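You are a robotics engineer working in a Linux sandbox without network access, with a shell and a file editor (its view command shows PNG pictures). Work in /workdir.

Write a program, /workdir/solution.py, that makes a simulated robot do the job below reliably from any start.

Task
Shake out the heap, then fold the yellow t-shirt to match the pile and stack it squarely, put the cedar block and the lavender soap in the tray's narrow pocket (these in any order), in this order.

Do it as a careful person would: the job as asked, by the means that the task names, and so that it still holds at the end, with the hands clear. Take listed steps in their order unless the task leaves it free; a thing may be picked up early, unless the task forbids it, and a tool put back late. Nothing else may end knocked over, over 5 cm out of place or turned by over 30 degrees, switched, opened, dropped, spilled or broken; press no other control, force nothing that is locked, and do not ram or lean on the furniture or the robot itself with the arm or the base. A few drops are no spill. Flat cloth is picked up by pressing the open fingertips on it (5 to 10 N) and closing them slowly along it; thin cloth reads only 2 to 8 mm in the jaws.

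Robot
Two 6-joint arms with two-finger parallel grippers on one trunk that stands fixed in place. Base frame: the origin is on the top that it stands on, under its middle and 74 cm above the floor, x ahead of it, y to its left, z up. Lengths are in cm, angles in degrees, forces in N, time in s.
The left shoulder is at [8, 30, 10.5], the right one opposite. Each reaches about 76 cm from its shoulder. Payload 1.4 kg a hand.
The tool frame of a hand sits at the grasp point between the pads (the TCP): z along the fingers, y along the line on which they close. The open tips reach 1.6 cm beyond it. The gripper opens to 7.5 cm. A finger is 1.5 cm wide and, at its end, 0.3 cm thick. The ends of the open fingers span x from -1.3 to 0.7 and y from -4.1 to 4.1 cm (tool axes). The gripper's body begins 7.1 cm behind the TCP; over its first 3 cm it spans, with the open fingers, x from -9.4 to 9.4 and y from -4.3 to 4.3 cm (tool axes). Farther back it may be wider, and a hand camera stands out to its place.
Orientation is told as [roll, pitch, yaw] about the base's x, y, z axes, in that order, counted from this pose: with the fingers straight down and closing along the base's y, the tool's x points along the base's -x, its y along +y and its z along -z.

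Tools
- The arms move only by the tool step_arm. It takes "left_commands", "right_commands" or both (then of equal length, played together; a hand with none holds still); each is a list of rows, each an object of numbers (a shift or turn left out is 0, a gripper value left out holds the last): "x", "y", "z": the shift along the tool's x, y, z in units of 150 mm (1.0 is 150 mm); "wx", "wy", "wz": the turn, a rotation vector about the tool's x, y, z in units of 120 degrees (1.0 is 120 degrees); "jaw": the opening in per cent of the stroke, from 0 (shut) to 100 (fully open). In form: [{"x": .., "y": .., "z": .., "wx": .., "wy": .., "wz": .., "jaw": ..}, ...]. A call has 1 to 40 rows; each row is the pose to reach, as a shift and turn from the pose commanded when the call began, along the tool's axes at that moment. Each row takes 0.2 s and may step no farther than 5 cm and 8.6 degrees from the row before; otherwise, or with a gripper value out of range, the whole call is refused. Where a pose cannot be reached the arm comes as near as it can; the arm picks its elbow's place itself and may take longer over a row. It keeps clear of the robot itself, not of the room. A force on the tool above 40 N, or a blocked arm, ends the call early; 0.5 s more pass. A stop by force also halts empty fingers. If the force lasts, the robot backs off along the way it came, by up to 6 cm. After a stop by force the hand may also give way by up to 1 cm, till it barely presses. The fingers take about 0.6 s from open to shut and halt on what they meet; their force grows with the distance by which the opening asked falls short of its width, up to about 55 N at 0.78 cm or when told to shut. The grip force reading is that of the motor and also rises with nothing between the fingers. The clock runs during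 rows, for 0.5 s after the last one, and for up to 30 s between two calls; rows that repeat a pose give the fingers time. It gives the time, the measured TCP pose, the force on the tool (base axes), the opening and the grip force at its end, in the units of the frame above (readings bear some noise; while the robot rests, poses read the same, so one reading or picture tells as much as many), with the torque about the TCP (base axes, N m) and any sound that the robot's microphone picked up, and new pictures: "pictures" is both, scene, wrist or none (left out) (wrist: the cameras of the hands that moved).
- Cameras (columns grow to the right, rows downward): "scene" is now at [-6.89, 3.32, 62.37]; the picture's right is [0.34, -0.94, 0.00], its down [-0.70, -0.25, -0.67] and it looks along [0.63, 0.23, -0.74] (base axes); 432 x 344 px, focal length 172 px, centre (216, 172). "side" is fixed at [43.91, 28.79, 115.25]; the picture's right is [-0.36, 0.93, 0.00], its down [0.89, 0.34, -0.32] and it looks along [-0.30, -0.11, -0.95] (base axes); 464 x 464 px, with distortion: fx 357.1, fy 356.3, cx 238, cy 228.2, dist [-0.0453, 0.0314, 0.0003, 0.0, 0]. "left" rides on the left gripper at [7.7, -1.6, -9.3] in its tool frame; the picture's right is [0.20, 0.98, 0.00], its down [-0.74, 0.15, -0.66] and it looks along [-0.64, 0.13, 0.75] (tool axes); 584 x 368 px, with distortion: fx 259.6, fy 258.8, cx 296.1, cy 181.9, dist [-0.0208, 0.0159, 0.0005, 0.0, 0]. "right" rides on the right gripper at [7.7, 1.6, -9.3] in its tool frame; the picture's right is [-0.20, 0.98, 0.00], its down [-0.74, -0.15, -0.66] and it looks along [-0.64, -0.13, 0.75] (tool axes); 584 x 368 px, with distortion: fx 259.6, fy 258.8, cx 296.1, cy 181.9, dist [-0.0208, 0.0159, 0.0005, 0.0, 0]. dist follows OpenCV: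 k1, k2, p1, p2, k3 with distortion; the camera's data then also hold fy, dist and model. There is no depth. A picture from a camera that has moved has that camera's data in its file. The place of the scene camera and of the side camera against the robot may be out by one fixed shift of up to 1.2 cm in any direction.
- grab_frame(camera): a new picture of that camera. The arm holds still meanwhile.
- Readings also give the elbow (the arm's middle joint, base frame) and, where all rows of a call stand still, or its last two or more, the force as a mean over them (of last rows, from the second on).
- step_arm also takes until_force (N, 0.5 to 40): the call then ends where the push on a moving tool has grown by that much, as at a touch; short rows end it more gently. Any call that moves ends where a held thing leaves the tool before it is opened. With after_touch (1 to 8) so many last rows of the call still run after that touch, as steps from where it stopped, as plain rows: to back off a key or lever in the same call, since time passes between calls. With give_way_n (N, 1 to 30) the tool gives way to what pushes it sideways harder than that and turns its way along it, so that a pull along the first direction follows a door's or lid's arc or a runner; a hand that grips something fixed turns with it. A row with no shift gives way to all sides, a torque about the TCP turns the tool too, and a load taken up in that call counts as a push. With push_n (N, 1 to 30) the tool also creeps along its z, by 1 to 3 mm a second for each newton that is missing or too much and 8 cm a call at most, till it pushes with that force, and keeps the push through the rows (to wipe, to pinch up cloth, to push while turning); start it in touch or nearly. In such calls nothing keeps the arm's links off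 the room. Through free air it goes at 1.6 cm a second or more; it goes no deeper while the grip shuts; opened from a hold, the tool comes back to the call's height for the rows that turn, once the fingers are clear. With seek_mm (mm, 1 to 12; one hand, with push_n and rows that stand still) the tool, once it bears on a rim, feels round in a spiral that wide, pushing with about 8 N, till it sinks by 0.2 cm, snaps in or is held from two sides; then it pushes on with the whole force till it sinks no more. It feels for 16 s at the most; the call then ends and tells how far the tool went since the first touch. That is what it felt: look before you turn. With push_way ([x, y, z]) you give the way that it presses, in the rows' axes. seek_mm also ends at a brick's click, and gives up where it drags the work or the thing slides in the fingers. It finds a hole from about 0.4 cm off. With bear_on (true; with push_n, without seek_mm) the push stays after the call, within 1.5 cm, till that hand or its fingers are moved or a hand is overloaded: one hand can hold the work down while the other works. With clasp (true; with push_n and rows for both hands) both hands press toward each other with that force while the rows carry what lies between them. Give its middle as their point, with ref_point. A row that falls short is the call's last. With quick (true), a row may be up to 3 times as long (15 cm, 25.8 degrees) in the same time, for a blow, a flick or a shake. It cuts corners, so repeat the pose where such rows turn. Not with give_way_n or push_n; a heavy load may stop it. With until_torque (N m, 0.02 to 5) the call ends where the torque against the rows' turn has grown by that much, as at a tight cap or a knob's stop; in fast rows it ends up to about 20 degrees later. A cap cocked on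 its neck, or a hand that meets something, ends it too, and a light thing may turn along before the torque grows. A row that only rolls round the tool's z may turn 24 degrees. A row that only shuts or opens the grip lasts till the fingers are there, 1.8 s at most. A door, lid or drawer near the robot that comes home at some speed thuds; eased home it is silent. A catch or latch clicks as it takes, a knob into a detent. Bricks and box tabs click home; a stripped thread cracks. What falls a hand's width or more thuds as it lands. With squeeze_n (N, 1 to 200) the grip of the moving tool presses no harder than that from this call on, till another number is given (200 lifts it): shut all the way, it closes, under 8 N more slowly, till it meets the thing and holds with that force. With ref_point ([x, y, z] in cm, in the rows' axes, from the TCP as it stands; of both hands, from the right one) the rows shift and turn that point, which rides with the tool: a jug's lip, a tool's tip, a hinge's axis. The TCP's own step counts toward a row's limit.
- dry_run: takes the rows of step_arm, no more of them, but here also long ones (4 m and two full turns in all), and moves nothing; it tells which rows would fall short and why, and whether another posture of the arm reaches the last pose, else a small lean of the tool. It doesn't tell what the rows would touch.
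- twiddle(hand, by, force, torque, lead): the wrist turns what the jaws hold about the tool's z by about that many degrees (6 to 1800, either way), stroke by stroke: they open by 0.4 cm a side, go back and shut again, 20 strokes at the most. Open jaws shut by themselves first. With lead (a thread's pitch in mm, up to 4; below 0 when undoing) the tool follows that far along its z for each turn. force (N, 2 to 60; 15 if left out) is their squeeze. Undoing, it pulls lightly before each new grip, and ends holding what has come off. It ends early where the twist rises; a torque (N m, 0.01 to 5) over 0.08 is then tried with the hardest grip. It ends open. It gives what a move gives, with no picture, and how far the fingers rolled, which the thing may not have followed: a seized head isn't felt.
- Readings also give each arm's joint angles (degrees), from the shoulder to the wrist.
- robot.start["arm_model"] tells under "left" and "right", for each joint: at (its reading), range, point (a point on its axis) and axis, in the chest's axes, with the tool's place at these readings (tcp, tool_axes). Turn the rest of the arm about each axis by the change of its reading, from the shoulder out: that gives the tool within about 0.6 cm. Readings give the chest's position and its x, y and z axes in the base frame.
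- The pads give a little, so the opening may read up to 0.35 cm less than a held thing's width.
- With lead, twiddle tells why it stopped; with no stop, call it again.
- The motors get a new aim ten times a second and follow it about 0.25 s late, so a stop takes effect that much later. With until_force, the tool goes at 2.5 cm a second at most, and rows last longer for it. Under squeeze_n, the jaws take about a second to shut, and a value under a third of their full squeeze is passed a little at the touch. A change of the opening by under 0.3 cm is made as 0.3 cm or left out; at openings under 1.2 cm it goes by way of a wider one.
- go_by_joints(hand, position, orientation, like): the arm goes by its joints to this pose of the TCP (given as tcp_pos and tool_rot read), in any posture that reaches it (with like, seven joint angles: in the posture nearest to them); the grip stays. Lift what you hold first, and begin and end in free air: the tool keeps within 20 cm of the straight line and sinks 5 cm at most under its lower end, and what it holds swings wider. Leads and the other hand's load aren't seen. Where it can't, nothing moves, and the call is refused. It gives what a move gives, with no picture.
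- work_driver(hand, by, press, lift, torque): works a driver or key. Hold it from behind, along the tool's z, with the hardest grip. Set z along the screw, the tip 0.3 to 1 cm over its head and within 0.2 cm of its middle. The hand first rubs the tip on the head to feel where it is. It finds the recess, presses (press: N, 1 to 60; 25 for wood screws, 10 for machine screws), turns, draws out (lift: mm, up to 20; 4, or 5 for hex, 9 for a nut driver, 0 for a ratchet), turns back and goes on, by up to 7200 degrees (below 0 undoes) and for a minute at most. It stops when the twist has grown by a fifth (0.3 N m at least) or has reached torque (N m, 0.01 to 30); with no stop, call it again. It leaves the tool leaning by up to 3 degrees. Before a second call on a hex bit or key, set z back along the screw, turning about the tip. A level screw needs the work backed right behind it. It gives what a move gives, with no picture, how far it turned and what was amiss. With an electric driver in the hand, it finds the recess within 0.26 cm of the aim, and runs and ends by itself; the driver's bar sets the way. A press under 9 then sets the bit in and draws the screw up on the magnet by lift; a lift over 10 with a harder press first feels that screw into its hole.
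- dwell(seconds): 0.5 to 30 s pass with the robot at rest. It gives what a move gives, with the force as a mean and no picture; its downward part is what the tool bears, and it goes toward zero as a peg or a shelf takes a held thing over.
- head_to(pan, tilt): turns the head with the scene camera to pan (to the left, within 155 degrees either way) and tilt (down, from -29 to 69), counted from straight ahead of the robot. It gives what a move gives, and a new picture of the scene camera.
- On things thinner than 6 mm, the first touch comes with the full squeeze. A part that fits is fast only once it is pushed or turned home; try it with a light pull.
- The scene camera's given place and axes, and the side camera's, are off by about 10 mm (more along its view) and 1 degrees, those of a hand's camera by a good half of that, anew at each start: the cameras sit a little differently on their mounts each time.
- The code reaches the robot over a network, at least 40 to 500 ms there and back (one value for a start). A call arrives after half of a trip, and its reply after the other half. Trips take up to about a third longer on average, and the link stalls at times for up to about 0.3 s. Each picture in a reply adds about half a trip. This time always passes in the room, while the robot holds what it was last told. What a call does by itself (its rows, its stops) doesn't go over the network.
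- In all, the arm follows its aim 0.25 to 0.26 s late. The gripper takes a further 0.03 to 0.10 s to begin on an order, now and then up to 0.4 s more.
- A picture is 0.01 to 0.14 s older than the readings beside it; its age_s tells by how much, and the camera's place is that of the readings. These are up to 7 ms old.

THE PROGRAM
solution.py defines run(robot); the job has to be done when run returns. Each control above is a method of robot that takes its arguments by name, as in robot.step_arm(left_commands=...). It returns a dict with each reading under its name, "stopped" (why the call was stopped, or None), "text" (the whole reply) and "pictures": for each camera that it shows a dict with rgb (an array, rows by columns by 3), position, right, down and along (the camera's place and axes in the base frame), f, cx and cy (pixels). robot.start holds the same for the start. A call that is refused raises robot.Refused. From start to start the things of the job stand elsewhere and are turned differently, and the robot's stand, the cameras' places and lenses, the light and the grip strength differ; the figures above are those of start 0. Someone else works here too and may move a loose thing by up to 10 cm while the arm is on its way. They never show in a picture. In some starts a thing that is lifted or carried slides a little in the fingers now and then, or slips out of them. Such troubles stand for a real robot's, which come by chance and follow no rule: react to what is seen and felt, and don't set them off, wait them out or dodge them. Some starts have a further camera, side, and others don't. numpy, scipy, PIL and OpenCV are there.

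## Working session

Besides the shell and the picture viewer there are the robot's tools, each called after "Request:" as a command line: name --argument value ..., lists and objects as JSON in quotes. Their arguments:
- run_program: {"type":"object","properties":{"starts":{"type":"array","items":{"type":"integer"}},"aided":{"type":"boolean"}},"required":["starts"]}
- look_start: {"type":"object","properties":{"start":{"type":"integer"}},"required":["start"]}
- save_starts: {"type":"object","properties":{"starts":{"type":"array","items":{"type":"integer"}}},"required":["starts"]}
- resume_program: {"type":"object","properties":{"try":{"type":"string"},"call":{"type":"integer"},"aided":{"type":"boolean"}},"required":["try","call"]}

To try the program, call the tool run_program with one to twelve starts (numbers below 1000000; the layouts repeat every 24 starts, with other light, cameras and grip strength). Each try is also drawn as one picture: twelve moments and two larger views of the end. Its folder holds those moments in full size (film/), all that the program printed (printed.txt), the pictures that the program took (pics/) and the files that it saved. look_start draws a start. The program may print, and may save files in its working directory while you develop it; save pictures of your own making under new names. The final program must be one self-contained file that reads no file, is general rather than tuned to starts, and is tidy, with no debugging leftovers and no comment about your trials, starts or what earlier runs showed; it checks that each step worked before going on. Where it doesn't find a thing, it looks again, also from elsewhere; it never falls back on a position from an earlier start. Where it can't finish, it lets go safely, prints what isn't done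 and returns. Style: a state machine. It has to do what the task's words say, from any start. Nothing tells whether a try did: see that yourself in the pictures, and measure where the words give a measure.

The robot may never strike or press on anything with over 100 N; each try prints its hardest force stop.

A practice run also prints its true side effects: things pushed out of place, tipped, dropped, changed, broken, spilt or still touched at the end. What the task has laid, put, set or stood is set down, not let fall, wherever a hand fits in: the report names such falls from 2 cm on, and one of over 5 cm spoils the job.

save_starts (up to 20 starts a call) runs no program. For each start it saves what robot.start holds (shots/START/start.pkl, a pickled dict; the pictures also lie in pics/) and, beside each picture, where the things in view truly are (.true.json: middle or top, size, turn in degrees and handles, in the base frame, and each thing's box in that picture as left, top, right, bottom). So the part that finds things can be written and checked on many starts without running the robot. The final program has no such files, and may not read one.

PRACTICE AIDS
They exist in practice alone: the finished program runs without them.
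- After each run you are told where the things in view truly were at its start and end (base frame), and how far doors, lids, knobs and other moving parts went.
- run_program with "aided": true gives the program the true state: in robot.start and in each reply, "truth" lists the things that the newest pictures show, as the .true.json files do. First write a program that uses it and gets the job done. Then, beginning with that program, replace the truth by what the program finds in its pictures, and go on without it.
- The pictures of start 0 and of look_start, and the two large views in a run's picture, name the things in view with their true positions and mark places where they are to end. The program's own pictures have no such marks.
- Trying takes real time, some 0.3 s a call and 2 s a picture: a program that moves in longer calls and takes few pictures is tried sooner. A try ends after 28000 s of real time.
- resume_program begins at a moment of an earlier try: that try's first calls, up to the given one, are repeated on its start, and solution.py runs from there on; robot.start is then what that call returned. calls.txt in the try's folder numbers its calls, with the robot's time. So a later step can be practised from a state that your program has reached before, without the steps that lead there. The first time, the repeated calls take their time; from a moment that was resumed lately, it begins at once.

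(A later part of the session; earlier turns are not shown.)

View /workdir/out/a.png

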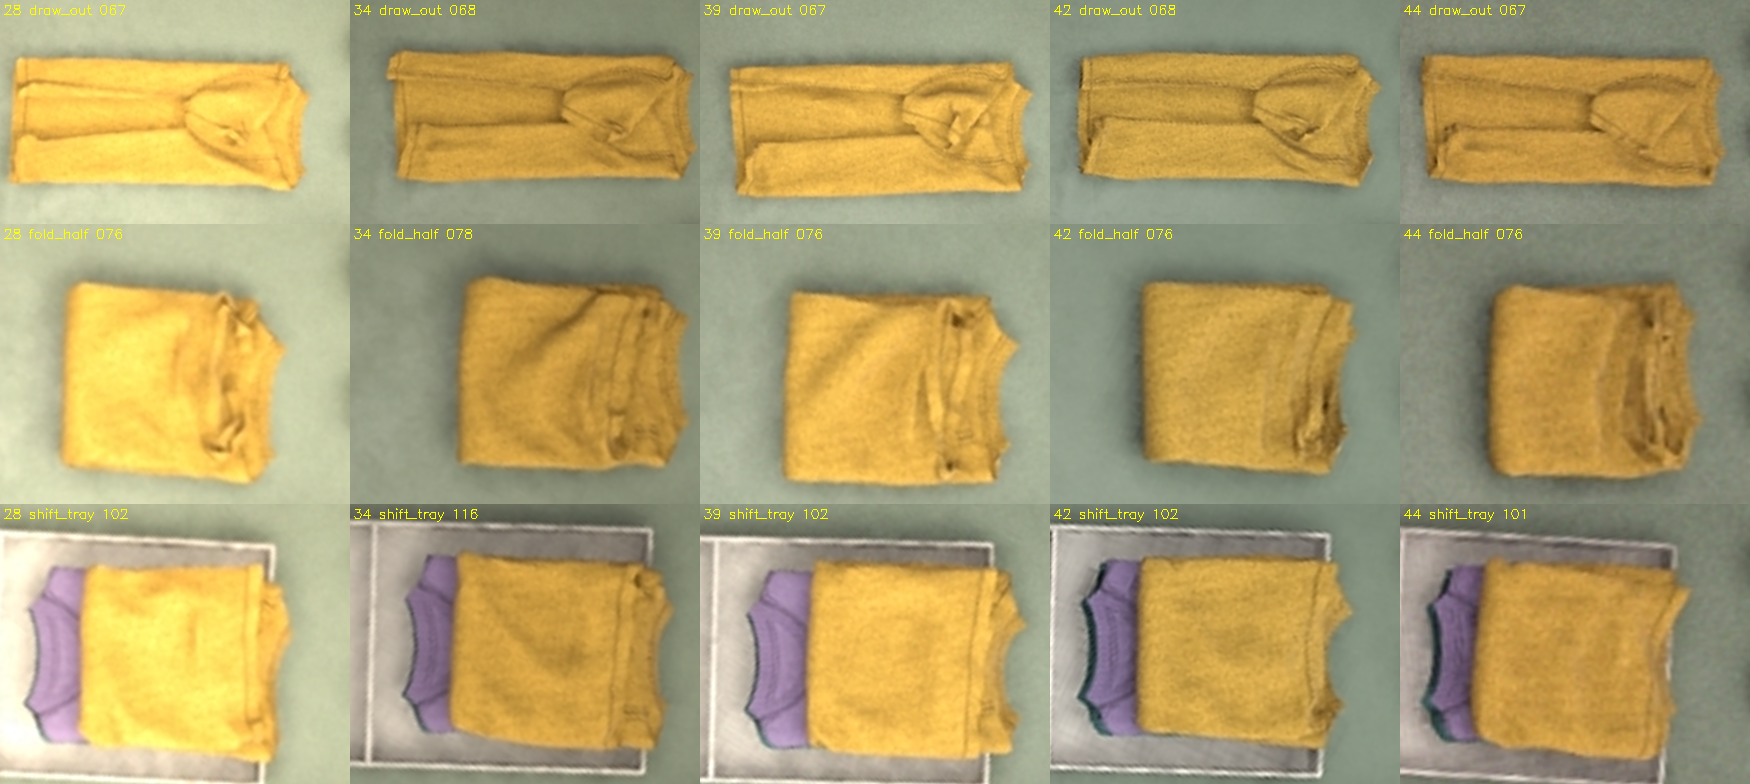

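```bash
cd /workdir; ls; ls src dev; wc -l src/*.py; cat src/a_head.py; cat src/e_job.py
```

```text
dev
out
pics
runs
shots
solution.py
src
start0
dev:
G.py
__pycache__
body.py
bulk.py
cam.py
e_job_015.py
e_job_019.py
e_job_024.py
e_job_028.py
e_job_031.py
e_job_032.py
e_job_035.py
e_job_038.py
ed.py
errs.sh
exp009.py
exp017.py
exp019.py
exp_hand.py
exp_views.py
final.py
gapcheck.py
holes.pkl
kin.py
lg.sh
lib.py
limit.py
mock.py
mock2.py
mot.py
orth.py
ov.py
pics.py
plans.py
probe_near.py
probe_sol.py
rec.pkl
sheet.py
shut.sh
sights.pkl
states.py
strip.py
stub_main.py
t_cal.py
t_cal2.py
t_cal3.py
t_cal4.py
t_cal5.py
t_cal6.py
t_cal7.py
t_cal8.py
t_cal9.py
t_chk.py
t_fit.py
t_fold.py
t_grip.py
t_grip2.py
t_grip3.py
t_hand.py
t_heap.py
t_hold.py
t_map.py
t_map2.py
t_map3.py
t_opt.py
t_opt2.py
t_opt3.py
t_opt4.py
t_opt5.py
t_probe.py
t_probe2.py
t_pull.py
t_s1.py
t_small.py
t_tip.py
t_tips.py
t_tray.py
t_two.py
t_views.py
t_wrist.py
wrap.py
zoom.py

src:
a_head.py
b_see.py
c_shape.py
d_move.py
e_job.py
   45 src/a_head.py
  217 src/b_see.py
   73 src/c_shape.py
  260 src/d_move.py
  667 src/e_job.py
 1262 total
"""Shake out and fold the yellow t-shirt, stack it on the pile, then stow the block and the soap.

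Lengths are in cm and angles in degrees, in the robot's base frame.
"""
import re
from collections import Counter, namedtuple
from itertools import product

import cv2
import numpy as np
from scipy import ndimage
from scipy.optimize import least_squares
from scipy.spatial.transform import Rotation, Slerp

HANDS = ("left", "right")
SIDE = {"left": 1, "right": -1}
THINGS = {"block": (5.0, 3.2, 2.0), "soap": (5.6, 3.4, 2.0)}    # length, width and height


class Trouble(Exception):
    """A step did not give the result that the next one needs."""


def vec(*values):
    return np.array(values, float)


def unit(v):
    return np.asarray(v, float) / (np.linalg.norm(v) + 1e-9)


def bearing(v):
    return float(np.degrees(np.arctan2(v[1], v[0])))


def heading(angle):
    return vec(np.cos(np.radians(angle)), np.sin(np.radians(angle)))


def left_of(v):
    return vec(-v[1], v[0])


def wrapped(angle, period=360):
    return (angle + period / 2) % period - period / 2


# ---------------------------------------------------------------- the job

WATCH, TRAY_WATCH = (0, 56), (52, 46)                   # head pan and tilt for the work area and the tray's place
ASIDE = {hand: pose((24, 42 * SIDE[hand]), 15) for hand in HANDS}
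PRESS = 0.7                                             # a TCP aim this low presses the tips on the table
GRASP = 1.9                                             # TCP height for the block and the soap
TRAY, RIM, FLOOR = vec(35.0, 25.5), 2.6, 0.4            # the tray's length and width, its rim's and floor's height
TRAY_LINES = (-17.2, -11.2, 17.2), (-12.45, 12.45)      # its rims and the divider, from its middle
POCKET_LINES = (-3.0, 3.0), (-12.45, 12.45)
POCKET = -14.2                                          # the narrow pocket, along the tray from its middle
PILE, PILE_TOP = vec(22.9, 18.9), 4.7
SLEEVE = 9.0                                            # how far a sleeve reaches beyond the shirt's side
STRIP = vec(18, 16.0)                                   # the near hem corner's place for the last fold
TRAY_NEAR = vec(28, -5, -94)                            # the tray's place and yaw while the shirt is rolled over
HANDLE = 7.5                                            # where along the tray its rim is taken
HANDOVER = vec(28, 4)                                   # where both hands reach the table at ease
V = {}

# Where the left hand looks at its own (1) or at the other arm's (-1) mounting plate; mirrored for the right.
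PLATE_VIEWS = ((1, (17, 12, 13, 50, 0, 0)), (-1, (15, -4, 13, -55, -15, 0)), (-1, (15, -12, 13, -100, 0, 0)),
               (1, (15, 14, 15, -160, 0, 0)))

# Two hands only a folded shirt's width apart must splay to keep their wrists and cameras clear of each other.
# Share of the way, height, then yaw, pitch and roll of the left and of the right hand.
HALF_FOLD = ((0.0, PRESS, (8, -20, 0), (15, 28, 0)),
             (0.0, 3, (8, -20, -10), (12, 28, 20)),
             (0.12, 9, (0, -10, -25), (5, 28, 15)),
             (0.48, 15, (0, -12, -30), (0, 26, 8)),
             (0.85, 10, (-12, 0, -30), (-3, 23, 8)),
             (1.0, 3.9, (-20, 8, -30), (-8, 11, 4)))
# The same for the folded shirt, held by its last fold: drawing it onto the pile, and rolling it over there.
TAKE_FOLD = ((10, -25, -8), (24, 23, -11))
DRAW_UP = ((0.0, 6, (6, -22, -12), (16, 26, 2)),
           (0.2, 9.7, (3, -18, -20), (6, 28, 18)),
           (0.7, 9.7, (0, -12, -24), (0, 28, 28)),
           (1.0, 7.7, (0, -12, -26), (0, 28, 30)))
# Here the first number is the way along the pile from its middle, and the height counts from its top.
ROLL_OVER = ((-14, 3.8, (3, -18, -18), (6, 28, 16)),
             (-25, 8, (0, -10, -24), (0, 30, 30)),
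             (-26.5, 12, (0, 0, -28), (0, 30, 30)),
             (-20, 12.5, (0, -8, -30), (0, 30, 20)),
             (-12, 11.5, (0, -10, -30), (0, 30, 15)),
             (0, 8, (-12, 0, -30), (-3, 23, 8)),
             (9.1, 4.2, (-20, 8, -30), (-8, 11, 4)))


def closing_yaw(direction, near):
    """The yaw closest to `near` at which the fingers close along this direction."""
    return near + wrapped(bearing(direction) + 90 - near, 180)


def mirrored(hand, left):
    """A pose for the left hand as the same for this hand."""
    return vec(*left) * (1, SIDE[hand], 1, SIDE[hand], 1, SIDE[hand])


def leaning(upright, towards, angle):
    """The pose with the fingers pointing that far towards a direction."""
    return upright + angle * vec(0, 0, 0, 0, heading(upright[3]) @ towards, heading(upright[3] + 90) @ towards)


def dipped(grip, outward):
    """The grip with its outer finger a little the lower, so that it gathers the cloth's undermost layer too."""
    return grip - (0, 0, 0, 0, 0, V.get("dip", 6) * np.sign(heading(grip[3] + 90) @ outward))


def shifted(poses, x=0.0, y=0.0, z=0.0):
    return {hand: one + (x, y, z, 0, 0, 0) for hand, one in poses.items()}


def abreast(middle, z, direction, span, splay):
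    """Both hands' poses on a line of this direction, the left one ahead on it."""
    return {hand: by_tips(hand, pose(middle + SIDE[hand] * span / 2 * heading(direction), z, direction + yaw, pitch, roll))
            for hand, (yaw, pitch, roll) in zip(HANDS, splay)}


def end_places(points, out, way, inset):
    """Where the left and the right hand find a folded shirt's left (1) or right (-1) end, so far in from its sides."""
    across, along = points @ out, way * points @ left_of(out)
    sides = np.quantile(across[np.abs(along - along.max() + 5) < 3], (0.995, 0.005)) - vec(inset, -inset)
    return [side * out + way * along[np.abs(across - side) < 0.6].max() * left_of(out) for side in sides]


def arc(starts, ends, rise=0.8):
    """The way on which held points turn over a fold line to these poses."""
    way = []
    for angle in np.linspace(0, np.pi, 7)[1:]:
        way.append({hand: starts[hand] + (ends[hand] - starts[hand]) * (1 - np.cos(angle)) / 2 for hand in ends})
        for hand, end in ends.items():
            radius = np.linalg.norm((end - starts[hand])[:2]) / 2
            way[-1][hand][2] = 2.2 + (end[2] - 2.2) * angle / np.pi + rise * radius * np.sin(angle)
    return way


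class Job:
    def __init__(self, robot):
        self.robot, self.arms = robot, Arms(robot)
        self.size = PILE
        self.body = 31.3
        self.head, self.visits, self.tries = None, Counter(), 0
        self.tray, self.home, self.pile = None, None, vec(3.2, 0)
        self.done, self.given_up = set(), set()

    # ---- looking

    def look(self, head=WATCH):
        """The newest picture from the head, turned this way."""
        if head != self.head:
            self.arms.call("head_to", pan=head[0], tilt=head[1])
        elif "scene" not in self.arms.reading["pictures"]:
            self.arms.call("grab_frame", camera="scene")
        self.head = head
        return self.arms.reading["pictures"]["scene"]

    def view(self, z=0.5):
        return Plan(Picture(self.look(), self.mount), (-4, max(self.front + 1.5, 50)), (self.right, 48), z, self.tint)

    def far_view(self, z):
        """The table's far left, with the left arm swung out of the way."""
        self.move("left").travel({"left": pose((27, -10), 16, -30)}).wait(1).play()
        return Plan(Picture(self.look(TRAY_WATCH), self.mount), (-12, self.front + 4), (20, 84), z, self.tint)

    def near_view(self, hand, middle, reach, z):
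        """The newest picture from a hand's camera, round this place."""
        picture, window = self.arms.picture(hand), [(one - reach, one + reach) for one in middle]
        plan = Plan(picture, *window, z)
        plan.seen &= self.on_table(plan)
        return Plan(picture, *window, z, plan.greenest())

    def on_table(self, plan):
        return plan.seen & (plan.x < self.front - 0.3) & (plan.y > self.right + 0.3) & (np.hypot(plan.x, plan.y) > 6)

    def shirt(self, z=0.5):
        plan = self.view(z)
        parts = plan.blobs(plan.opened((plan.likeness("shirt") > 0.5) & (plan.x < self.front + 1.5), 0.3), 40)
        if not parts:
            raise Trouble("the shirt is not in view")
        return plan, ndimage.binary_fill_holes(parts[0])

    def find_tray(self):
        """Finds the tray about where it was left, or else by the pile in it. Gives the view."""
        far = self.tray is None or self.tray[1] > 35
        plan = self.far_view(RIM) if far else self.view(RIM)
        guesses, yaw = ([], 0) if self.tray is None else ([self.tray[:2]], self.tray[2])
        for part in plan.blobs(plan.closed(plan.opened(plan.likeness("pile", 30) > 0.5, 0.8), 3), 150)[:1]:
            guesses.append(plan.points(part).mean(0) - 4.5 * heading(yaw))
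        fit = max((plan.frame(TRAY_LINES, guess, yaw, 5, 14) for guess in guesses), key=lambda fit: fit.contrast, default=None)
        print("tray", self.tray, fit)
        if not fit or fit.contrast < 0.03:
            raise Trouble("the tray is not in view")
        self.tray = np.r_[fit.middle, fit.yaw]
        return plan

    def find_pile(self, plan):
        """How far the pile's middle lies along and across the tray. Its collar's end is too ragged to count."""
        along = heading(self.tray[2])
        pile = plan.box(plan.likeness("pile", 30), self.tray[:2] + 4.2 * along, self.tray[2], PILE - (2, 1), (3.4, 3.9), 2.5, 4, 1.5)
        offset = pile.middle + (pile.size[0] / 2 - 11.1) * along - self.tray[:2]
        return vec(offset @ along, offset @ left_of(along))

    def packet(self, floor=0.0):
        """The points of the shirt once it is folded in half, and the direction across it."""
        plan, mask = self.shirt(floor + 1.5)
        points = plan.points(mask)
        x, y = points.mean(0)
        fold = side_line(points, vec(0, 1), -x + vec(-7, 7))[0]
        far, near = (side_line(points, vec(way, 0), way * y + vec(-7, 7))[0] for way in (1, -1))
        return points, unit(far - near - left_of(fold))

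    def find(self, name):
        """The middle of the block or the soap, and the yaw of its length."""
        for view in (self.view, self.far_view):
            plan = view(1.0)
            found = small_things(plan, name, self.on_table(plan) & ~self.over_pile(np.dstack([plan.x, plan.y]), 2.5))
            if found and found[0][0] < 2.6:
                return found[0][1:]
        raise Trouble("the %s is not in view" % name)

    def pile_middle(self):
        return self.tray[:2] + self.pile[0] * heading(self.tray[2]) + self.pile[1] * heading(self.tray[2] + 90)

    def over_pile(self, points, margin):
        if self.tray is None:
            return np.zeros(points.shape[:-1], bool)
        offsets = (points - self.tray[:2]) @ np.array([heading(self.tray[2]), heading(self.tray[2] + 90)]).T
        return (np.abs(offsets - self.pile) < PILE / 2 + margin).all(-1)

    # ---- moving

    def move(self, *hands):
        return Motion(self.arms, hands or HANDS)

    def aside(self, motion):
        """Ends the motion with its hands out of the head camera's way."""
        hands = list(motion.rows)
        if not motion.travel({hand: ASIDE[hand] for hand in hands}).wait(1).play("scene"):
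            self.retreat(hands)
        for hand in self.arms.unsure & set(hands):
            self.arms.settle(hand)

    def retreat(self, hands):
        """From anywhere to the side: one hand after the other, the farther one first."""
        for hand in sorted(hands, key=lambda hand: -self.arms.pose[hand][0]):
            x, y, z = self.arms.pose[hand][:3]
            self.move(hand).by(x=2, z=max(11 - z, 2)).play()
            if SIDE[hand] * y < 15:
                self.move(hand).by(x=max(22 - x, 0), y=SIDE[hand] * 15 - y).play()
            if not self.move(hand).travel({hand: ASIDE[hand]}).play():
                self.arms.pose[hand] = ASIDE[hand]
            self.arms.settle(hand)

    def recover(self, hands):
        """Lowers whatever these hands hold over the table, lets go of it and takes them out of the way."""
        aloft = [hand for hand in hands if self.arms.opening(hand) < 1
                 and (self.arms.pose[hand][2] > 14 or self.arms.pose[hand][0] > self.front)]
        if aloft:
            motion = self.move(*aloft)
            inside = {hand: pose((min(x, 24), y), max(z, 12), yaw) for hand, (x, y, z, yaw, _, _) in motion.pose.items()}
            motion.to(inside).to({hand: pose(at, 8, at[3]) for hand, at in inside.items()}).play(slack=8)
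        motion = self.move(*hands)
        for hand in hands:
            motion.jaw(self.arms.opening(hand) + 2.5, [hand])
        motion.wait(5).play(squeeze_n=200)
        self.retreat(hands)

    def first_reachable(self, hand, poses, spare=0.0):
        """The first of these poses that the hand can come down to, even if it lay so much nearer."""
        for end in poses:
            low = np.array([end, end + (0, 0, 2.5, 0, 0, 0)])
            way = [np.r_[max(end[0], 26), end[1], 12, end[3:]], np.r_[end[:2], 11, end[3:]], end,
                   end + np.r_[unit(SHOULDER[hand][:2] - end[:2]), 0, 0, 0, 0], end - (spare, 0, 0, 0, 0, 0)]
            if joint_margin(hand, low[:, :3], plain_axes(low)).min() > 3 and self.arms.can_reach({hand: way}):
                return end
        raise Trouble("the %s hand finds no way to its place" % hand)

    def grip_pose(self, hand, place, direction, near):
        """A pose to pinch the cloth's edge, with the fingers closing as nearly from this direction as can be."""
        pitches = (0, 10, 20, 30) if place[0] > 20 else (0, -12, 10, 20)
        changes = sorted(product((0, -20, 20, -40, 40, -60, 60), pitches), key=lambda c: abs(c[0]) + abs(c[1]) * (1 + 2 * (c[1] < 0)))
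        return self.first_reachable(hand, [dipped(pose(place, PRESS, closing_yaw(direction, near) + turn, pitch), direction)
                                           for turn, pitch in changes], 1.5)

< truncated lines 396-547 >
... plan.eye)
        across = unit(left - right)
        left_out, right_out = unit(left_out + across), heading(bearing(right_out - across) + 25)
        place = right - (V.get("inset", 0.9) + 0.3 * self.tries) * right_out
        self.pinch({"right": self.grip_pose("right", place, right_out, 20)}, V.get("gap", 3.8), 11)
        self.carry(self.move("right").by(*-6 * across, z=3))
        self.pinch({"left": self.grip_pose("left", left - 1.3 * left_out, left_out, -20)}, 3.8, 11)
        both = lambda x, z, span: {hand: pose((x, 5 + SIDE[hand] * span / 2), z, -SIDE[hand] * 30) for hand in HANDS}
        low = np.interp(self.front, (37, 47, 52), (23, 18.5, 16))
        ends = {"left": pose((18.5, 25), low, 30), "right": pose((15.5, -17), low, -15, 28, 18)}
        self.carry(self.shake(self.move().by(z=10).to(both(self.front + 2, 36, 44), 35)), V.get("snap"))
        self.carry(self.move().to(both(self.front + 1, low + 3, 43)).to(ends).to(shifted(ends, z=11 - low), 15))
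        self.aside(self.move("left").to({"left": pose((20, 25), 6, 30)}).jaw(4).wait(4).by(z=8))
        return "take_hem"

    def take_hem(self):
        """The left hand takes the hem's corner on the side whose sleeve the right hand still holds."""
        plan, mask = self.shirt()
        corner, outward, _ = max(corners(resampled(plan.outline(mask))), key=lambda c: c[0] @ heading(-30))
        grip = self.grip_pose("left", corner - 1.7 * outward, heading(bearing(outward) + 45), -70)
        print("corner", corner, bearing(outward), grip)
        self.pinch({"left": grip}, first={"left": pose((34, 20), 14, grip[3] / 2)})
        return "spread"

    def spread(self):
        """Hangs the shirt from that side and draws it onto the table, face down with its collar to the right."""
        yaw = V.get("yaw2", 70) if self.visits["spread"] > 2 else 70
        both = lambda x, z, ahead, above: {"left": pose((x, 19), z, -10),
                                           "right": pose((x - ahead, -11.5), z + above, np.interp(x - ahead, (3, 9, 25, 40), (25, 70, 70, yaw)))}
        out, near = self.front + 4, np.clip(self.front - 26, 12, 18)
        self.carry(self.shake(self.move().by(z=10).to(both(out, 28, 0, SLEEVE), 35)), V.get("snap"))
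        self.carry(self.move().to(both(out, 8, 0, SLEEVE)).to(both(out - 8, 6, SLEEVE - 1, 2))
                   .to(both(near + 6, 4, SLEEVE, 0)).to(both(near, 2.6, SLEEVE, 0)).wait(1), "scene")
        plan, mask = self.shirt()
        x, y = plan.points(mask).T
        print("spread", near, y[x > near + 18].min(), x.max(), x[y > 5].max())
        if (y[x > near + 18].min() > -17.5 or x.max() < min(near + 32, self.front - 2)) and self.visits["spread"] < 3:
            return "spread"
        return "fold_near"

    def fold_near(self):
        flap, starts, ends = (self.body - self.size[1]) / 2, dict(self.arms.pose), {}
        for hand, beyond in zip(HANDS, (-1.2, SLEEVE - 1.2)):
            end = pose(starts[hand][:2] + (2 * (flap + beyond) - V.get("bend", 0.5), 0), 2.7, starts[hand][3])
            ends[hand] = leaning(end, vec(-1, 0), V.get("tilt", 20))
        self.follow(arc(starts, ends))
        self.let_go()
        return "draw_in"

    def drag(self, way, x):
        """Takes the near (-1) or far (1) folded edge by its ends and draws it square to this x."""
        plan, mask = self.shirt()
        points = plan.points(mask)
        normal, edge = side_line(points, vec(way, 0), sorted(way * (points[:, 1].mean() + vec(-14, 14))))
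        along, inset = way * left_of(normal), V.get("band", 2.0)
        band = points[np.abs(points @ normal - edge + inset) < 0.6] @ along
        grips, ends = {}, {}
        for hand, end in zip(HANDS, (band.max() - 1.3, band.min() + 1.3)):
            grips[hand] = dipped(pose((edge - inset) * normal + end * along, PRESS, closing_yaw(along, 0)), SIDE[hand] * along)
            ends[hand] = pose((x - way * inset, STRIP[1] + end - band.max()), 2.6)
        print("drag", grips, ends)
        self.pinch(grips)
        self.carry(self.move().by(z=2.2).to(ends, 15).wait(1))
        self.let_go()

    def draw_in(self):
        self.drag(-1, np.clip(self.front - 36, 11.5, 17))
        return "fold_far"

    def draw_out(self):
        self.drag(1, min(STRIP[0] + self.size[1], self.front - 1))
        return "fold_half"

    def fold_far(self):
        """Folds the far side in by the hem's corner and the cuff; again, where either has stayed out."""
        plan, mask = self.shirt()
        points, ring = plan.points(mask), resampled(plan.outline(mask))
        normal, edge = side_line(points, vec(-1, 0), (-16, 14))
        out, along = -normal, -left_of(normal)
        line, again = self.size[1] - edge, self.visits["fold_far"] > 1
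        hem_end = ring @ along > (ring @ along).max() - 16
        tips = [max(ring[hem_end], key=lambda p: p @ (out + along)), max(ring[~hem_end], key=lambda p: p @ (out - 0.4 * along * (not again)))]
        grips, ends = {}, {}
        for hand, tip, depth in zip(HANDS, tips, (5.0, 11.0)):
            print("far", hand, tip, tip @ out - line)
            if tip @ out - line > 2:
                place = tip - V.get("deep", 0.7) * out - SIDE[hand] * 1.3 * along * (hand == "left" or not again)
                place = place - max(0, place[0] - self.front + 2.2) * out
                beyond, yaw = place @ out - line, closing_yaw(out, -90 * SIDE[hand])
                grips[hand] = dipped(pose(place, PRESS, yaw), out)
                inside = max(beyond - V.get("bend", 0.5), depth * again)
                ends[hand] = leaning(pose(place - (beyond + inside) * out, 3.0, yaw), out, V.get("tilt", 20))
                if again:
                    break
        if not grips or self.visits["fold_far"] > 4:
            return "draw_out"
        self.pinch(grips)
        self.follow(arc(grips, ends))
        self.let_go(*grips)
        return "fold_far"

    def fold_half(self):
        plan, mask = self.shirt(1.0)
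        points = plan.points(mask)
        near, far = side_line(points, vec(-1, 0), (-14, 16))[0], side_line(points, vec(1, 0), (-16, 14))[0]
        out = unit(far - near)
        along = left_of(out)
        collar, hem = np.quantile(points @ along, (0.002, 0.998))
        sides = lambda low, high: np.quantile(points[(points @ along > low) & (points @ along < high)] @ out, (0.995, 0.005))
        drift = sides(collar + 5, collar + 12).mean() - sides(hem - 5, hem).mean()
        line, ear = collar + V.get("length", 23.4) - 0.7, 2.6
        starts, ends = {}, {}
        for hand, side in zip(HANDS, sides(hem - 5, hem)):
            across = side - SIDE[hand] * 1.5
            reach = (points[np.abs(points @ out - across) < 0.6] @ along).max()
            starts[hand] = across * out + (reach - 0.9) * along
            ends[hand] = (across + drift) * out + (2 * line - reach + ear + V.get("bulge", 1.0)) * along
        way = [{hand: by_tips(hand, pose(starts[hand] + share * (ends[hand] - starts[hand]), z, bearing(out) + yaw, pitch, roll))
                for hand, (yaw, pitch, roll) in zip(HANDS, angles)} for share, z, *angles in HALF_FOLD]
        print("half", collar, hem, drift, starts, ends)
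        self.pinch({"right": way[0]["right"]}, gap=3.6, height=6)
        self.carry(self.move("right").to(way[1]))
        self.pinch({"left": way[0]["left"]}, gap=3.6, height=6, first={"left": way[0]["left"] + (3, 12, 11, 0, 0, 0)})
        self.follow(way[1:], 20)
        self.release_flip()
        return "fetch_tray"

    def release_flip(self):
        """Lets go at the end of a flip to the right, brushing the pinched edge flat."""
        self.move().jaw(2.5).wait(3).by(y=-2.3, speed=10).by(x=0.5, z=4, speed=12).play()
        z = self.arms.pose["left"][2] + 5
        self.aside(self.move().to({"left": pose((38, 2), z + 2, -10, 0, -10), "right": pose((21, -23), z, 0, 10)}))

    def fetch_tray(self):
        """Brings the tray up to the folded shirt, since only one arm reaches its own place."""
        goal = vec(TRAY_NEAR[0], self.packet()[0][:, 1].max() + 6.3 + TRAY[0] / 2, -90)
        self.find_tray()
        self.slide_tray(self.tray_route(goal))
        self.aside(self.move("left"))
        return "draw_up"

    def draw_up(self):
        self.pile = self.find_pile(self.find_tray())
        print("mid", self.home, self.tray, self.pile)
        start, direction, span = self.take_fold()
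        along, turn = heading(self.tray[2]), self.tray[2] + 90 - direction
        end = self.pile_middle() + (self.pile_middle()[1] - 20.5) * along
        self.follow([abreast(start + share * (end - start), z, direction + share * turn, span, splay) for share, z, *splay in DRAW_UP], 12)
        motion = self.move().jaw(3).wait(4).by(y=0.7, z=3, speed=10)
        motion.to({"left": motion.pose["left"] + (2, 4, 4, 0, 0, 0), "right": motion.pose["right"] + (0, -3, 4, 0, 0, 0)})
        self.aside(motion.to({"left": pose((38, 32), 17, 0, 0, -10), "right": pose((23, -8), 17, 0, 10)}))
        return "shift_tray"

    def shift_tray(self):
        self.find_tray()
        self.slide_tray([TRAY_NEAR])
        self.aside(self.move("left").by(x=7, z=2))
        return "stack"

    def stack(self):
        """Rolls the shirt over on the pile. Its loose end stays down all the while, so that nothing swings open."""
        self.find_tray()
        along, middle = heading(self.tray[2]), self.pile_middle()
        print("near", self.tray, middle)
        span = self.take_fold(PILE_TOP)[2]
        way = [abreast(middle + ahead * along, PILE_TOP + z, self.tray[2] + 90, span, splay) for ahead, z, *splay in V.get("roll", ROLL_OVER)]
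        self.follow(way, 16)
        self.release_flip()
        return "square_up"

    def square_up(self):
        self.find_tray()
        plan, mask = self.shirt(PILE_TOP + 0.9)
        along, across = ((plan.points(mask) - self.pile_middle()) @ heading(self.tray[2] + turn) for turn in (0, 90))
        ends = lambda values: np.quantile(values, (0.003, 0.997)).round(1) if len(values) else None
        print("square", ends(along), ends(across), [ends(across[np.abs(along - at) < 1.5]) for at in (-7, 0, 7)],
              [ends(along[np.abs(across - at) < 1]) for at in (-6, 0, 6)])
        self.done.add("shirt")
        return V.get("after", "return_tray")

    def return_tray(self):
        if self.home is not None:
            self.find_tray()
            print("back", self.tray, self.home)
            if (np.abs(self.tray - self.home) > (2.5, 2.5, 8)).any() and self.visits["return_tray"] <= 3:
                self.slide_tray(self.tray_route(self.home))
                return "return_tray"
            self.aside(self.move("left"))
        return V.get("last", "hand_over")

    def waiting(self):
        return [name for name in THINGS if name not in self.done | self.given_up]

    def hand_over(self):
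        """Sets the next small thing down where the left hand gets at it."""
        if not self.waiting():
            return "finish"
        name = self.waiting()[0]
        place, _ = self.find(name)
        if place[1] > HANDOVER[1] - 10:
            return "stow"
        angle = self.take("right", name)
        self.put("right", HANDOVER, [wrapped(90 - angle - 30, 180) + 30])
        return "hand_over"

    def stow(self):
        name, lean = self.waiting()[0], 15
        self.find_tray()
        self.aside(self.move("left"))
        angle = self.take("left", name, by_ends=True, pitches=(lean,))
        onward, start, floor = heading(self.tray[2]), self.arms.pose["left"], self.arms.measured("left")[0][2] + FLOOR
        pocket, yaw = self.tray[:2] + POCKET * onward, self.tray[2] + wrapped(90 - angle, 180)
        first = np.clip(54 - pocket[1], 3.8, 8.3)
        spot = pocket - 0.4 * onward + (first - 7.6 * bool(self.done & set(THINGS))) * left_of(onward)
        bends = np.array([(27, min(self.tray[1] - 18, 30)), (max(pocket[0], 16), 40), (max(spot[0], 10), min(spot[1], 48)),
                          (spot[0], min(spot[1], 52)), spot])
        lift = 9.4 if self.over_pile(np.linspace(bends[:-1], bends[1:], 9), 3.5).any() else 5.2
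        way = [pose(bend, GRASP + lift, yaw + turn, lean) for bend, turn in zip(bends, (-35, -15, 0, 0, 0))]
        self.bring("left", [start + (0, 0, 2.8, 0, 0, 0), np.r_[way[0][:2], GRASP + 2.8, way[0][3:]]] + way)
        at = lambda shift, lift: pose(spot + shift * onward, GRASP + lift, yaw, lean)
        for shift in (0, 1.2, -1.2):
            self.bring("left", [at(shift, 4.5), at(shift, FLOOR - 0.1)], 8)
            if self.arms.measured("left")[0][2] < floor + 0.9:
                break
            self.bring("left", [at(shift, 5.2)], 8)
        else:
            self.bring("left", way[::-1])
            self.put("left", HANDOVER, [yaw])
            raise Trouble("the %s did not go into the pocket" % name)
        self.move("left").jaw(self.arms.opening("left") + 1.5).wait(4).by(z=4, speed=10).by(z=6).wait(1).play("wrist")
        plan = self.near_view("left", pocket, 18, 1.4)
        seen = small_things(plan, name, plan.seen & ~self.over_pile(np.dstack([plan.x, plan.y]), 1.5))
        print("laid", spot, seen[:2])
        self.aside(self.move("left"))
        if not any(misfit < 3 and np.linalg.norm(place - spot) < 3.5 for misfit, place, _ in seen):
            raise Trouble("the %s does not show in the pocket" % name)
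        self.done.add(name)
        return "hand_over"

    def finish(self):
        """Takes a last look at the tray, with the hands clear of it."""
        self.find_tray()


SHIRT_STATES = ("clear_area", "shake_out", "take_hem", "spread", "fold_near", "draw_in", "fold_far", "draw_out", "fold_half",
                "fetch_tray", "draw_up", "shift_tray", "stack", "square_up")


def run(robot):
    job, state, failures = Job(robot), "survey", Counter()
    while state:
        step = (state, job.waiting()[0] if state in ("hand_over", "stow") and job.waiting() else None)
        job.visits[state] += 1
        job.tries = failures[step]
        try:
            state = getattr(job, state)()
        except (Trouble, robot.Refused) as trouble:
            print("%s: %s" % (state, trouble))
            failures[step] += 1
            keeps_hold = state == "take_hem" and failures[step] < 3 and job.holds("right") and job.arms.pose["right"][0] < 18 and job.arms.pose["right"][1] < -15
            try:
                job.recover(["left"] if keeps_hold else HANDS)
            except (Trouble, robot.Refused):
                break
            if step[1]:
                job.given_up |= {step[1]} if failures[step] >= 4 else set()
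                state = "hand_over"
            elif failures[step] >= 4 or state in ("take_hem", "spread", "fold_near") and not keeps_hold:
                state = "return_tray" if state in SHIRT_STATES else "hand_over" if state == "return_tray" else None
    for name in ("shirt", *THINGS):
        if name not in job.done:
            print("Not done: the %s is not in its place." % name)
```

```bash
cd /workdir; sed -n 218,385p src/e_job.py
```

```text
        if aloft:
            motion = self.move(*aloft)
            inside = {hand: pose((min(x, 24), y), max(z, 12), yaw) for hand, (x, y, z, yaw, _, _) in motion.pose.items()}
            motion.to(inside).to({hand: pose(at, 8, at[3]) for hand, at in inside.items()}).play(slack=8)
        motion = self.move(*hands)
        for hand in hands:
            motion.jaw(self.arms.opening(hand) + 2.5, [hand])
        motion.wait(5).play(squeeze_n=200)
        self.retreat(hands)

    def first_reachable(self, hand, poses, spare=0.0):
        """The first of these poses that the hand can come down to, even if it lay so much nearer."""
        for end in poses:
            low = np.array([end, end + (0, 0, 2.5, 0, 0, 0)])
            way = [np.r_[max(end[0], 26), end[1], 12, end[3:]], np.r_[end[:2], 11, end[3:]], end,
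                   end + np.r_[unit(SHOULDER[hand][:2] - end[:2]), 0, 0, 0, 0], end - (spare, 0, 0, 0, 0, 0)]
            if joint_margin(hand, low[:, :3], plain_axes(low)).min() > 3 and self.arms.can_reach({hand: way}):
                return end
        raise Trouble("the %s hand finds no way to its place" % hand)

    def grip_pose(self, hand, place, direction, near):
        """A pose to pinch the cloth's edge, with the fingers closing as nearly from this direction as can be."""
        pitches = (0, 10, 20, 30) if place[0] > 20 else (0, -12, 10, 20)
        changes = sorted(product((0, -20, 20, -40, 40, -60, 60), pitches), key=lambda c: abs(c[0]) + abs(c[1]) * (1 + 2 * (c[1] < 0)))
        return self.first_reachable(hand, [dipped(pose(place, PRESS, closing_yaw(direction, near) + turn, pitch), direction)
                                           for turn, pitch in changes], 1.5)

    def holds(self, hand, least=0.08):
        return self.arms.opening(hand) > max(least, 0.3 * (self.arms.reading[hand + "_finger_force"] < 10))

    def pinch(self, grips, gap=4.0, height=8.0, first=None):
        """Presses the open fingertips on the cloth and closes them; harder with each try."""
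        motion, grips = self.move(*grips).jaw(gap), shifted(grips, z=-0.3 * min(self.tries, 2))
        if first:
            motion.travel(first)
        motion.travel(shifted(grips, z=height)).wait(1).to(shifted(grips, z=4.2)).to(shifted(grips, z=1.3), 6)
        if not motion.to(grips, 6).wait(2).shut(5).play(slack=2):
            raise Trouble("the hands did not get to the shirt")
        held_back = [hand for hand in grips if self.arms.reading[hand + "_finger_force"] < 30]
        if held_back:
            self.move(*held_back).by(z=2).shut(3).play()
        if not all(self.holds(hand) for hand in grips):
            raise Trouble("the fingers caught no cloth")

    def let_go(self, *hands, gap=3.0):
        self.aside(self.move(*hands).jaw(gap).wait(4).by(z=3, speed=12).by(z=7))

    def carry(self, motion, pictures=None):
        if not motion.play(pictures, slack=3):
            raise Trouble("a hand fell short of its way")
        if not all(self.holds(hand, 0.05) for hand in motion.rows):
            raise Trouble("the shirt slipped from the fingers")

    def shake(self, motion):
        for _ in range(2):
            motion.by(z=-11, speed=60).wait(1).by(z=11, speed=60).wait(1)
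        return motion

    def follow(self, way, speed=16):
        motion = self.move(*way[0])
        for poses in way:
            motion.to(poses, speed)
        self.carry(motion.wait(1), V.get("snap"))

    def take(self, hand, name, by_ends=False, pitches=(0, -15, 15, 30)):
        """Picks up a small thing; gives the angle from the hand's yaw to the thing's length."""
        place, along = self.find(name)
        yaws = sorted((wrapped(along + turn) for turn in (90, -90)), key=abs)
        if not by_ends:
            yaws = sorted((wrapped(along + turn) for turn in (0, 180)), key=abs) + yaws
        grip = self.first_reachable(hand, [pose(place, GRASP, yaw + off, pitch) for off in (0, 15, -15, 30, -30)
                                           for pitch in pitches for yaw in yaws])
        print("take", name, place.round(1), along, grip[3:])
        motion = self.move(hand).jaw(7.5).travel({hand: grip + (0, 0, 9, 0, 0, 0)}).wait(1).to({hand: grip + (0, 0, 4, 0, 0, 0)})
        whole = motion.to({hand: grip}, 8).wait(1).jaw(0).wait(6).play(squeeze_n=35)
        if not whole or not 1.5 < self.arms.opening(hand) < THINGS[name][0] + 0.4:
            raise Trouble("the fingers missed the %s" % name)
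        return 90 * round(wrapped(along - grip[3], 180) / 90)

    def bring(self, hand, way, speed=20, pictures=None):
        """Carries the held thing through these poses."""
        held, motion = self.arms.opening(hand), self.move(hand)
        for one in way:
            motion.to({hand: one}, speed)
        if not motion.wait(2).play(pictures) or self.arms.opening(hand) < held - 1:
            raise Trouble("a thing slipped from the %s hand" % hand)

    def put(self, hand, place, yaws):
        """Carries the held thing low over the table and sets it down."""
        start, low = self.arms.pose[hand], vec(0, 0, 2.8, 0, 0, 0)
        end = self.first_reachable(hand, [pose(place, GRASP, yaw, start[4]) for yaw in yaws])
        self.bring(hand, [start + low, end + low, end + low / 3, end])
        self.let_go(hand, gap=min(self.arms.opening(hand) + 2, 7.5))

    def slide_tray(self, stops):
        """Takes the tray by the rim of its right side and slides it through these stops: x, y and yaw."""
        handle = lambda at, out=0.0: pose(at[:2] + HANDLE * heading(at[2]) - (TRAY[1] / 2 - 0.25 + out) * heading(at[2] + 90), 2.4, at[2])
        wide = handle(self.tray, 0.7)
        self.move("left").jaw(4.2).travel({"left": wide + (0, 0, 11, 0, 0, 0)}).wait(1).to({"left": wide}, 15).wait(2).play()
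        if self.arms.measured("left")[0][2] > 3.6:
            raise Trouble("the fingers did not get round the tray's rim")
        self.move("left").jaw(0).to({"left": handle(self.tray)}).wait(5).play(squeeze_n=200)
        if not 0.2 < self.arms.opening("left") < 1.0:
            raise Trouble("the fingers missed the tray's rim")
        self.home = self.tray if self.home is None else self.home
        motion = self.move("left")
        for stop in stops:
            motion.to({"left": handle(stop)}, 12)
        goal = motion.pose["left"]
        motion.wait(2).play(slack=3)
        at = self.arms.measured_pose("left")
        self.tray = np.r_[at[:2] - handle(vec(0, 0, at[3]))[:2], at[3]]
        if np.linalg.norm((goal - at)[:2]) > 5 or self.arms.opening("left") < 0.2:
            raise Trouble("the tray did not follow")
        self.move("left").by(*(goal - at)[:2], speed=6).wait(2).to({"left": goal}).play(slack=3)
        self.move("left").jaw(3).wait(4).by(z=11).play(slack=3)
        self.tray = stops[-1]

    def tray_route(self, goal):
        """The stops on the tray's way: it has to get past the left arm's foot, and makes a quarter turn."""
        lane, home = min(self.front - 5, 34), self.tray if self.home is None else self.home
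        stops = [vec(lane, home[1], 0)] + [vec(lane, 30 - 3 * step, -30 * step) for step in range(4)] + [vec(TRAY_NEAR[0], 12, -90)]
        if goal[2] < -45:
            return [stop for stop in stops[:-1] if stop[1] < self.tray[1] + 1 and self.tray[2] > -80] + [goal]
        return [stop for stop in stops[::-1] if stop[1] > self.tray[1] + 1 and self.tray[1] < home[1] - 6] + [goal]

    def take_fold(self, floor=0.0):
        """Pinches the folded shirt by the ends of its last fold; gives the middle between the hands, their direction and distance."""
        points, out = self.packet(floor)
        far, near = end_places(points, out, 1, 1.7 + 0.4 * self.tries)
        span, held = max(np.linalg.norm(far - near), 15), (far + near) / 2 - V.get("bite", 0.7) * left_of(out)
        print("fold", far, near, bearing(out), np.ptp(points @ left_of(out)))
        grips = abreast(held, (floor + PRESS) - 0.3 * (floor > 0), bearing(out), span, V.get("take", TAKE_FOLD))
        self.pinch(grips, V.get("gap1", 3.6), 7, {"left": grips["left"] + (5, 10, 13, 0, 0, 0), "right": grips["right"] + (5, -10, 10, 0, 0, 0)})
        return held, bearing(out), span

    # ---- states

    def survey(self):
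        self.move().by(z=4).to(ASIDE, 50).play()
        for hand in HANDS:
            self.arms.settle(hand)
        self.mount, self.tint, self.front, self.right = calibrate(self.look())
        return "gauge_arms"

    def gauge_arms(self):
        """Learns how far each arm's readings are off, from its camera's views of the mounting plates."""
        for hand in HANDS:
            errors, sights, motion = np.zeros(12), [], self.move(hand).jaw(0).travel({hand: mirrored(hand, (26, 12, 14, 40, 0, 0))})
            for plate, view in PLATE_VIEWS:
                if not motion.travel({hand: mirrored(hand, view)}).wait(2).play("wrist"):
                    raise Trouble("the %s hand did not get to its view" % hand)
                shot, motion = (self.arms.measured(hand), self.arms.reading["pictures"][hand]), self.move(hand)
                holes = plate_holes(hand_picture(hand, *shot, errors), plate * SIDE[hand])
                if holes:
                    sights.append((*shot, *holes))
                    errors = arm_errors(hand, sights)
            self.arms.errors[hand] = errors
            print("errors", hand, len(sights), errors.round(1))
            self.aside(self.move(hand).travel({hand: mirrored(hand, (26, 20, 15, -60, 0, 0))}))
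        return V.get("state", "clear_area")

    def clear_area(self):
        """Parks the block and the soap at the table's right end, out of the shirt's way."""
        places = {name: self.find(name)[0] for name in THINGS}
        spots = [vec(x, max(self.right + 4, -35)) for x in (min(self.front - 4.5, 38), 24.5)]
        for name, other in zip(THINGS, list(THINGS)[::-1]):
            if places[name][1] > -30.5:
```

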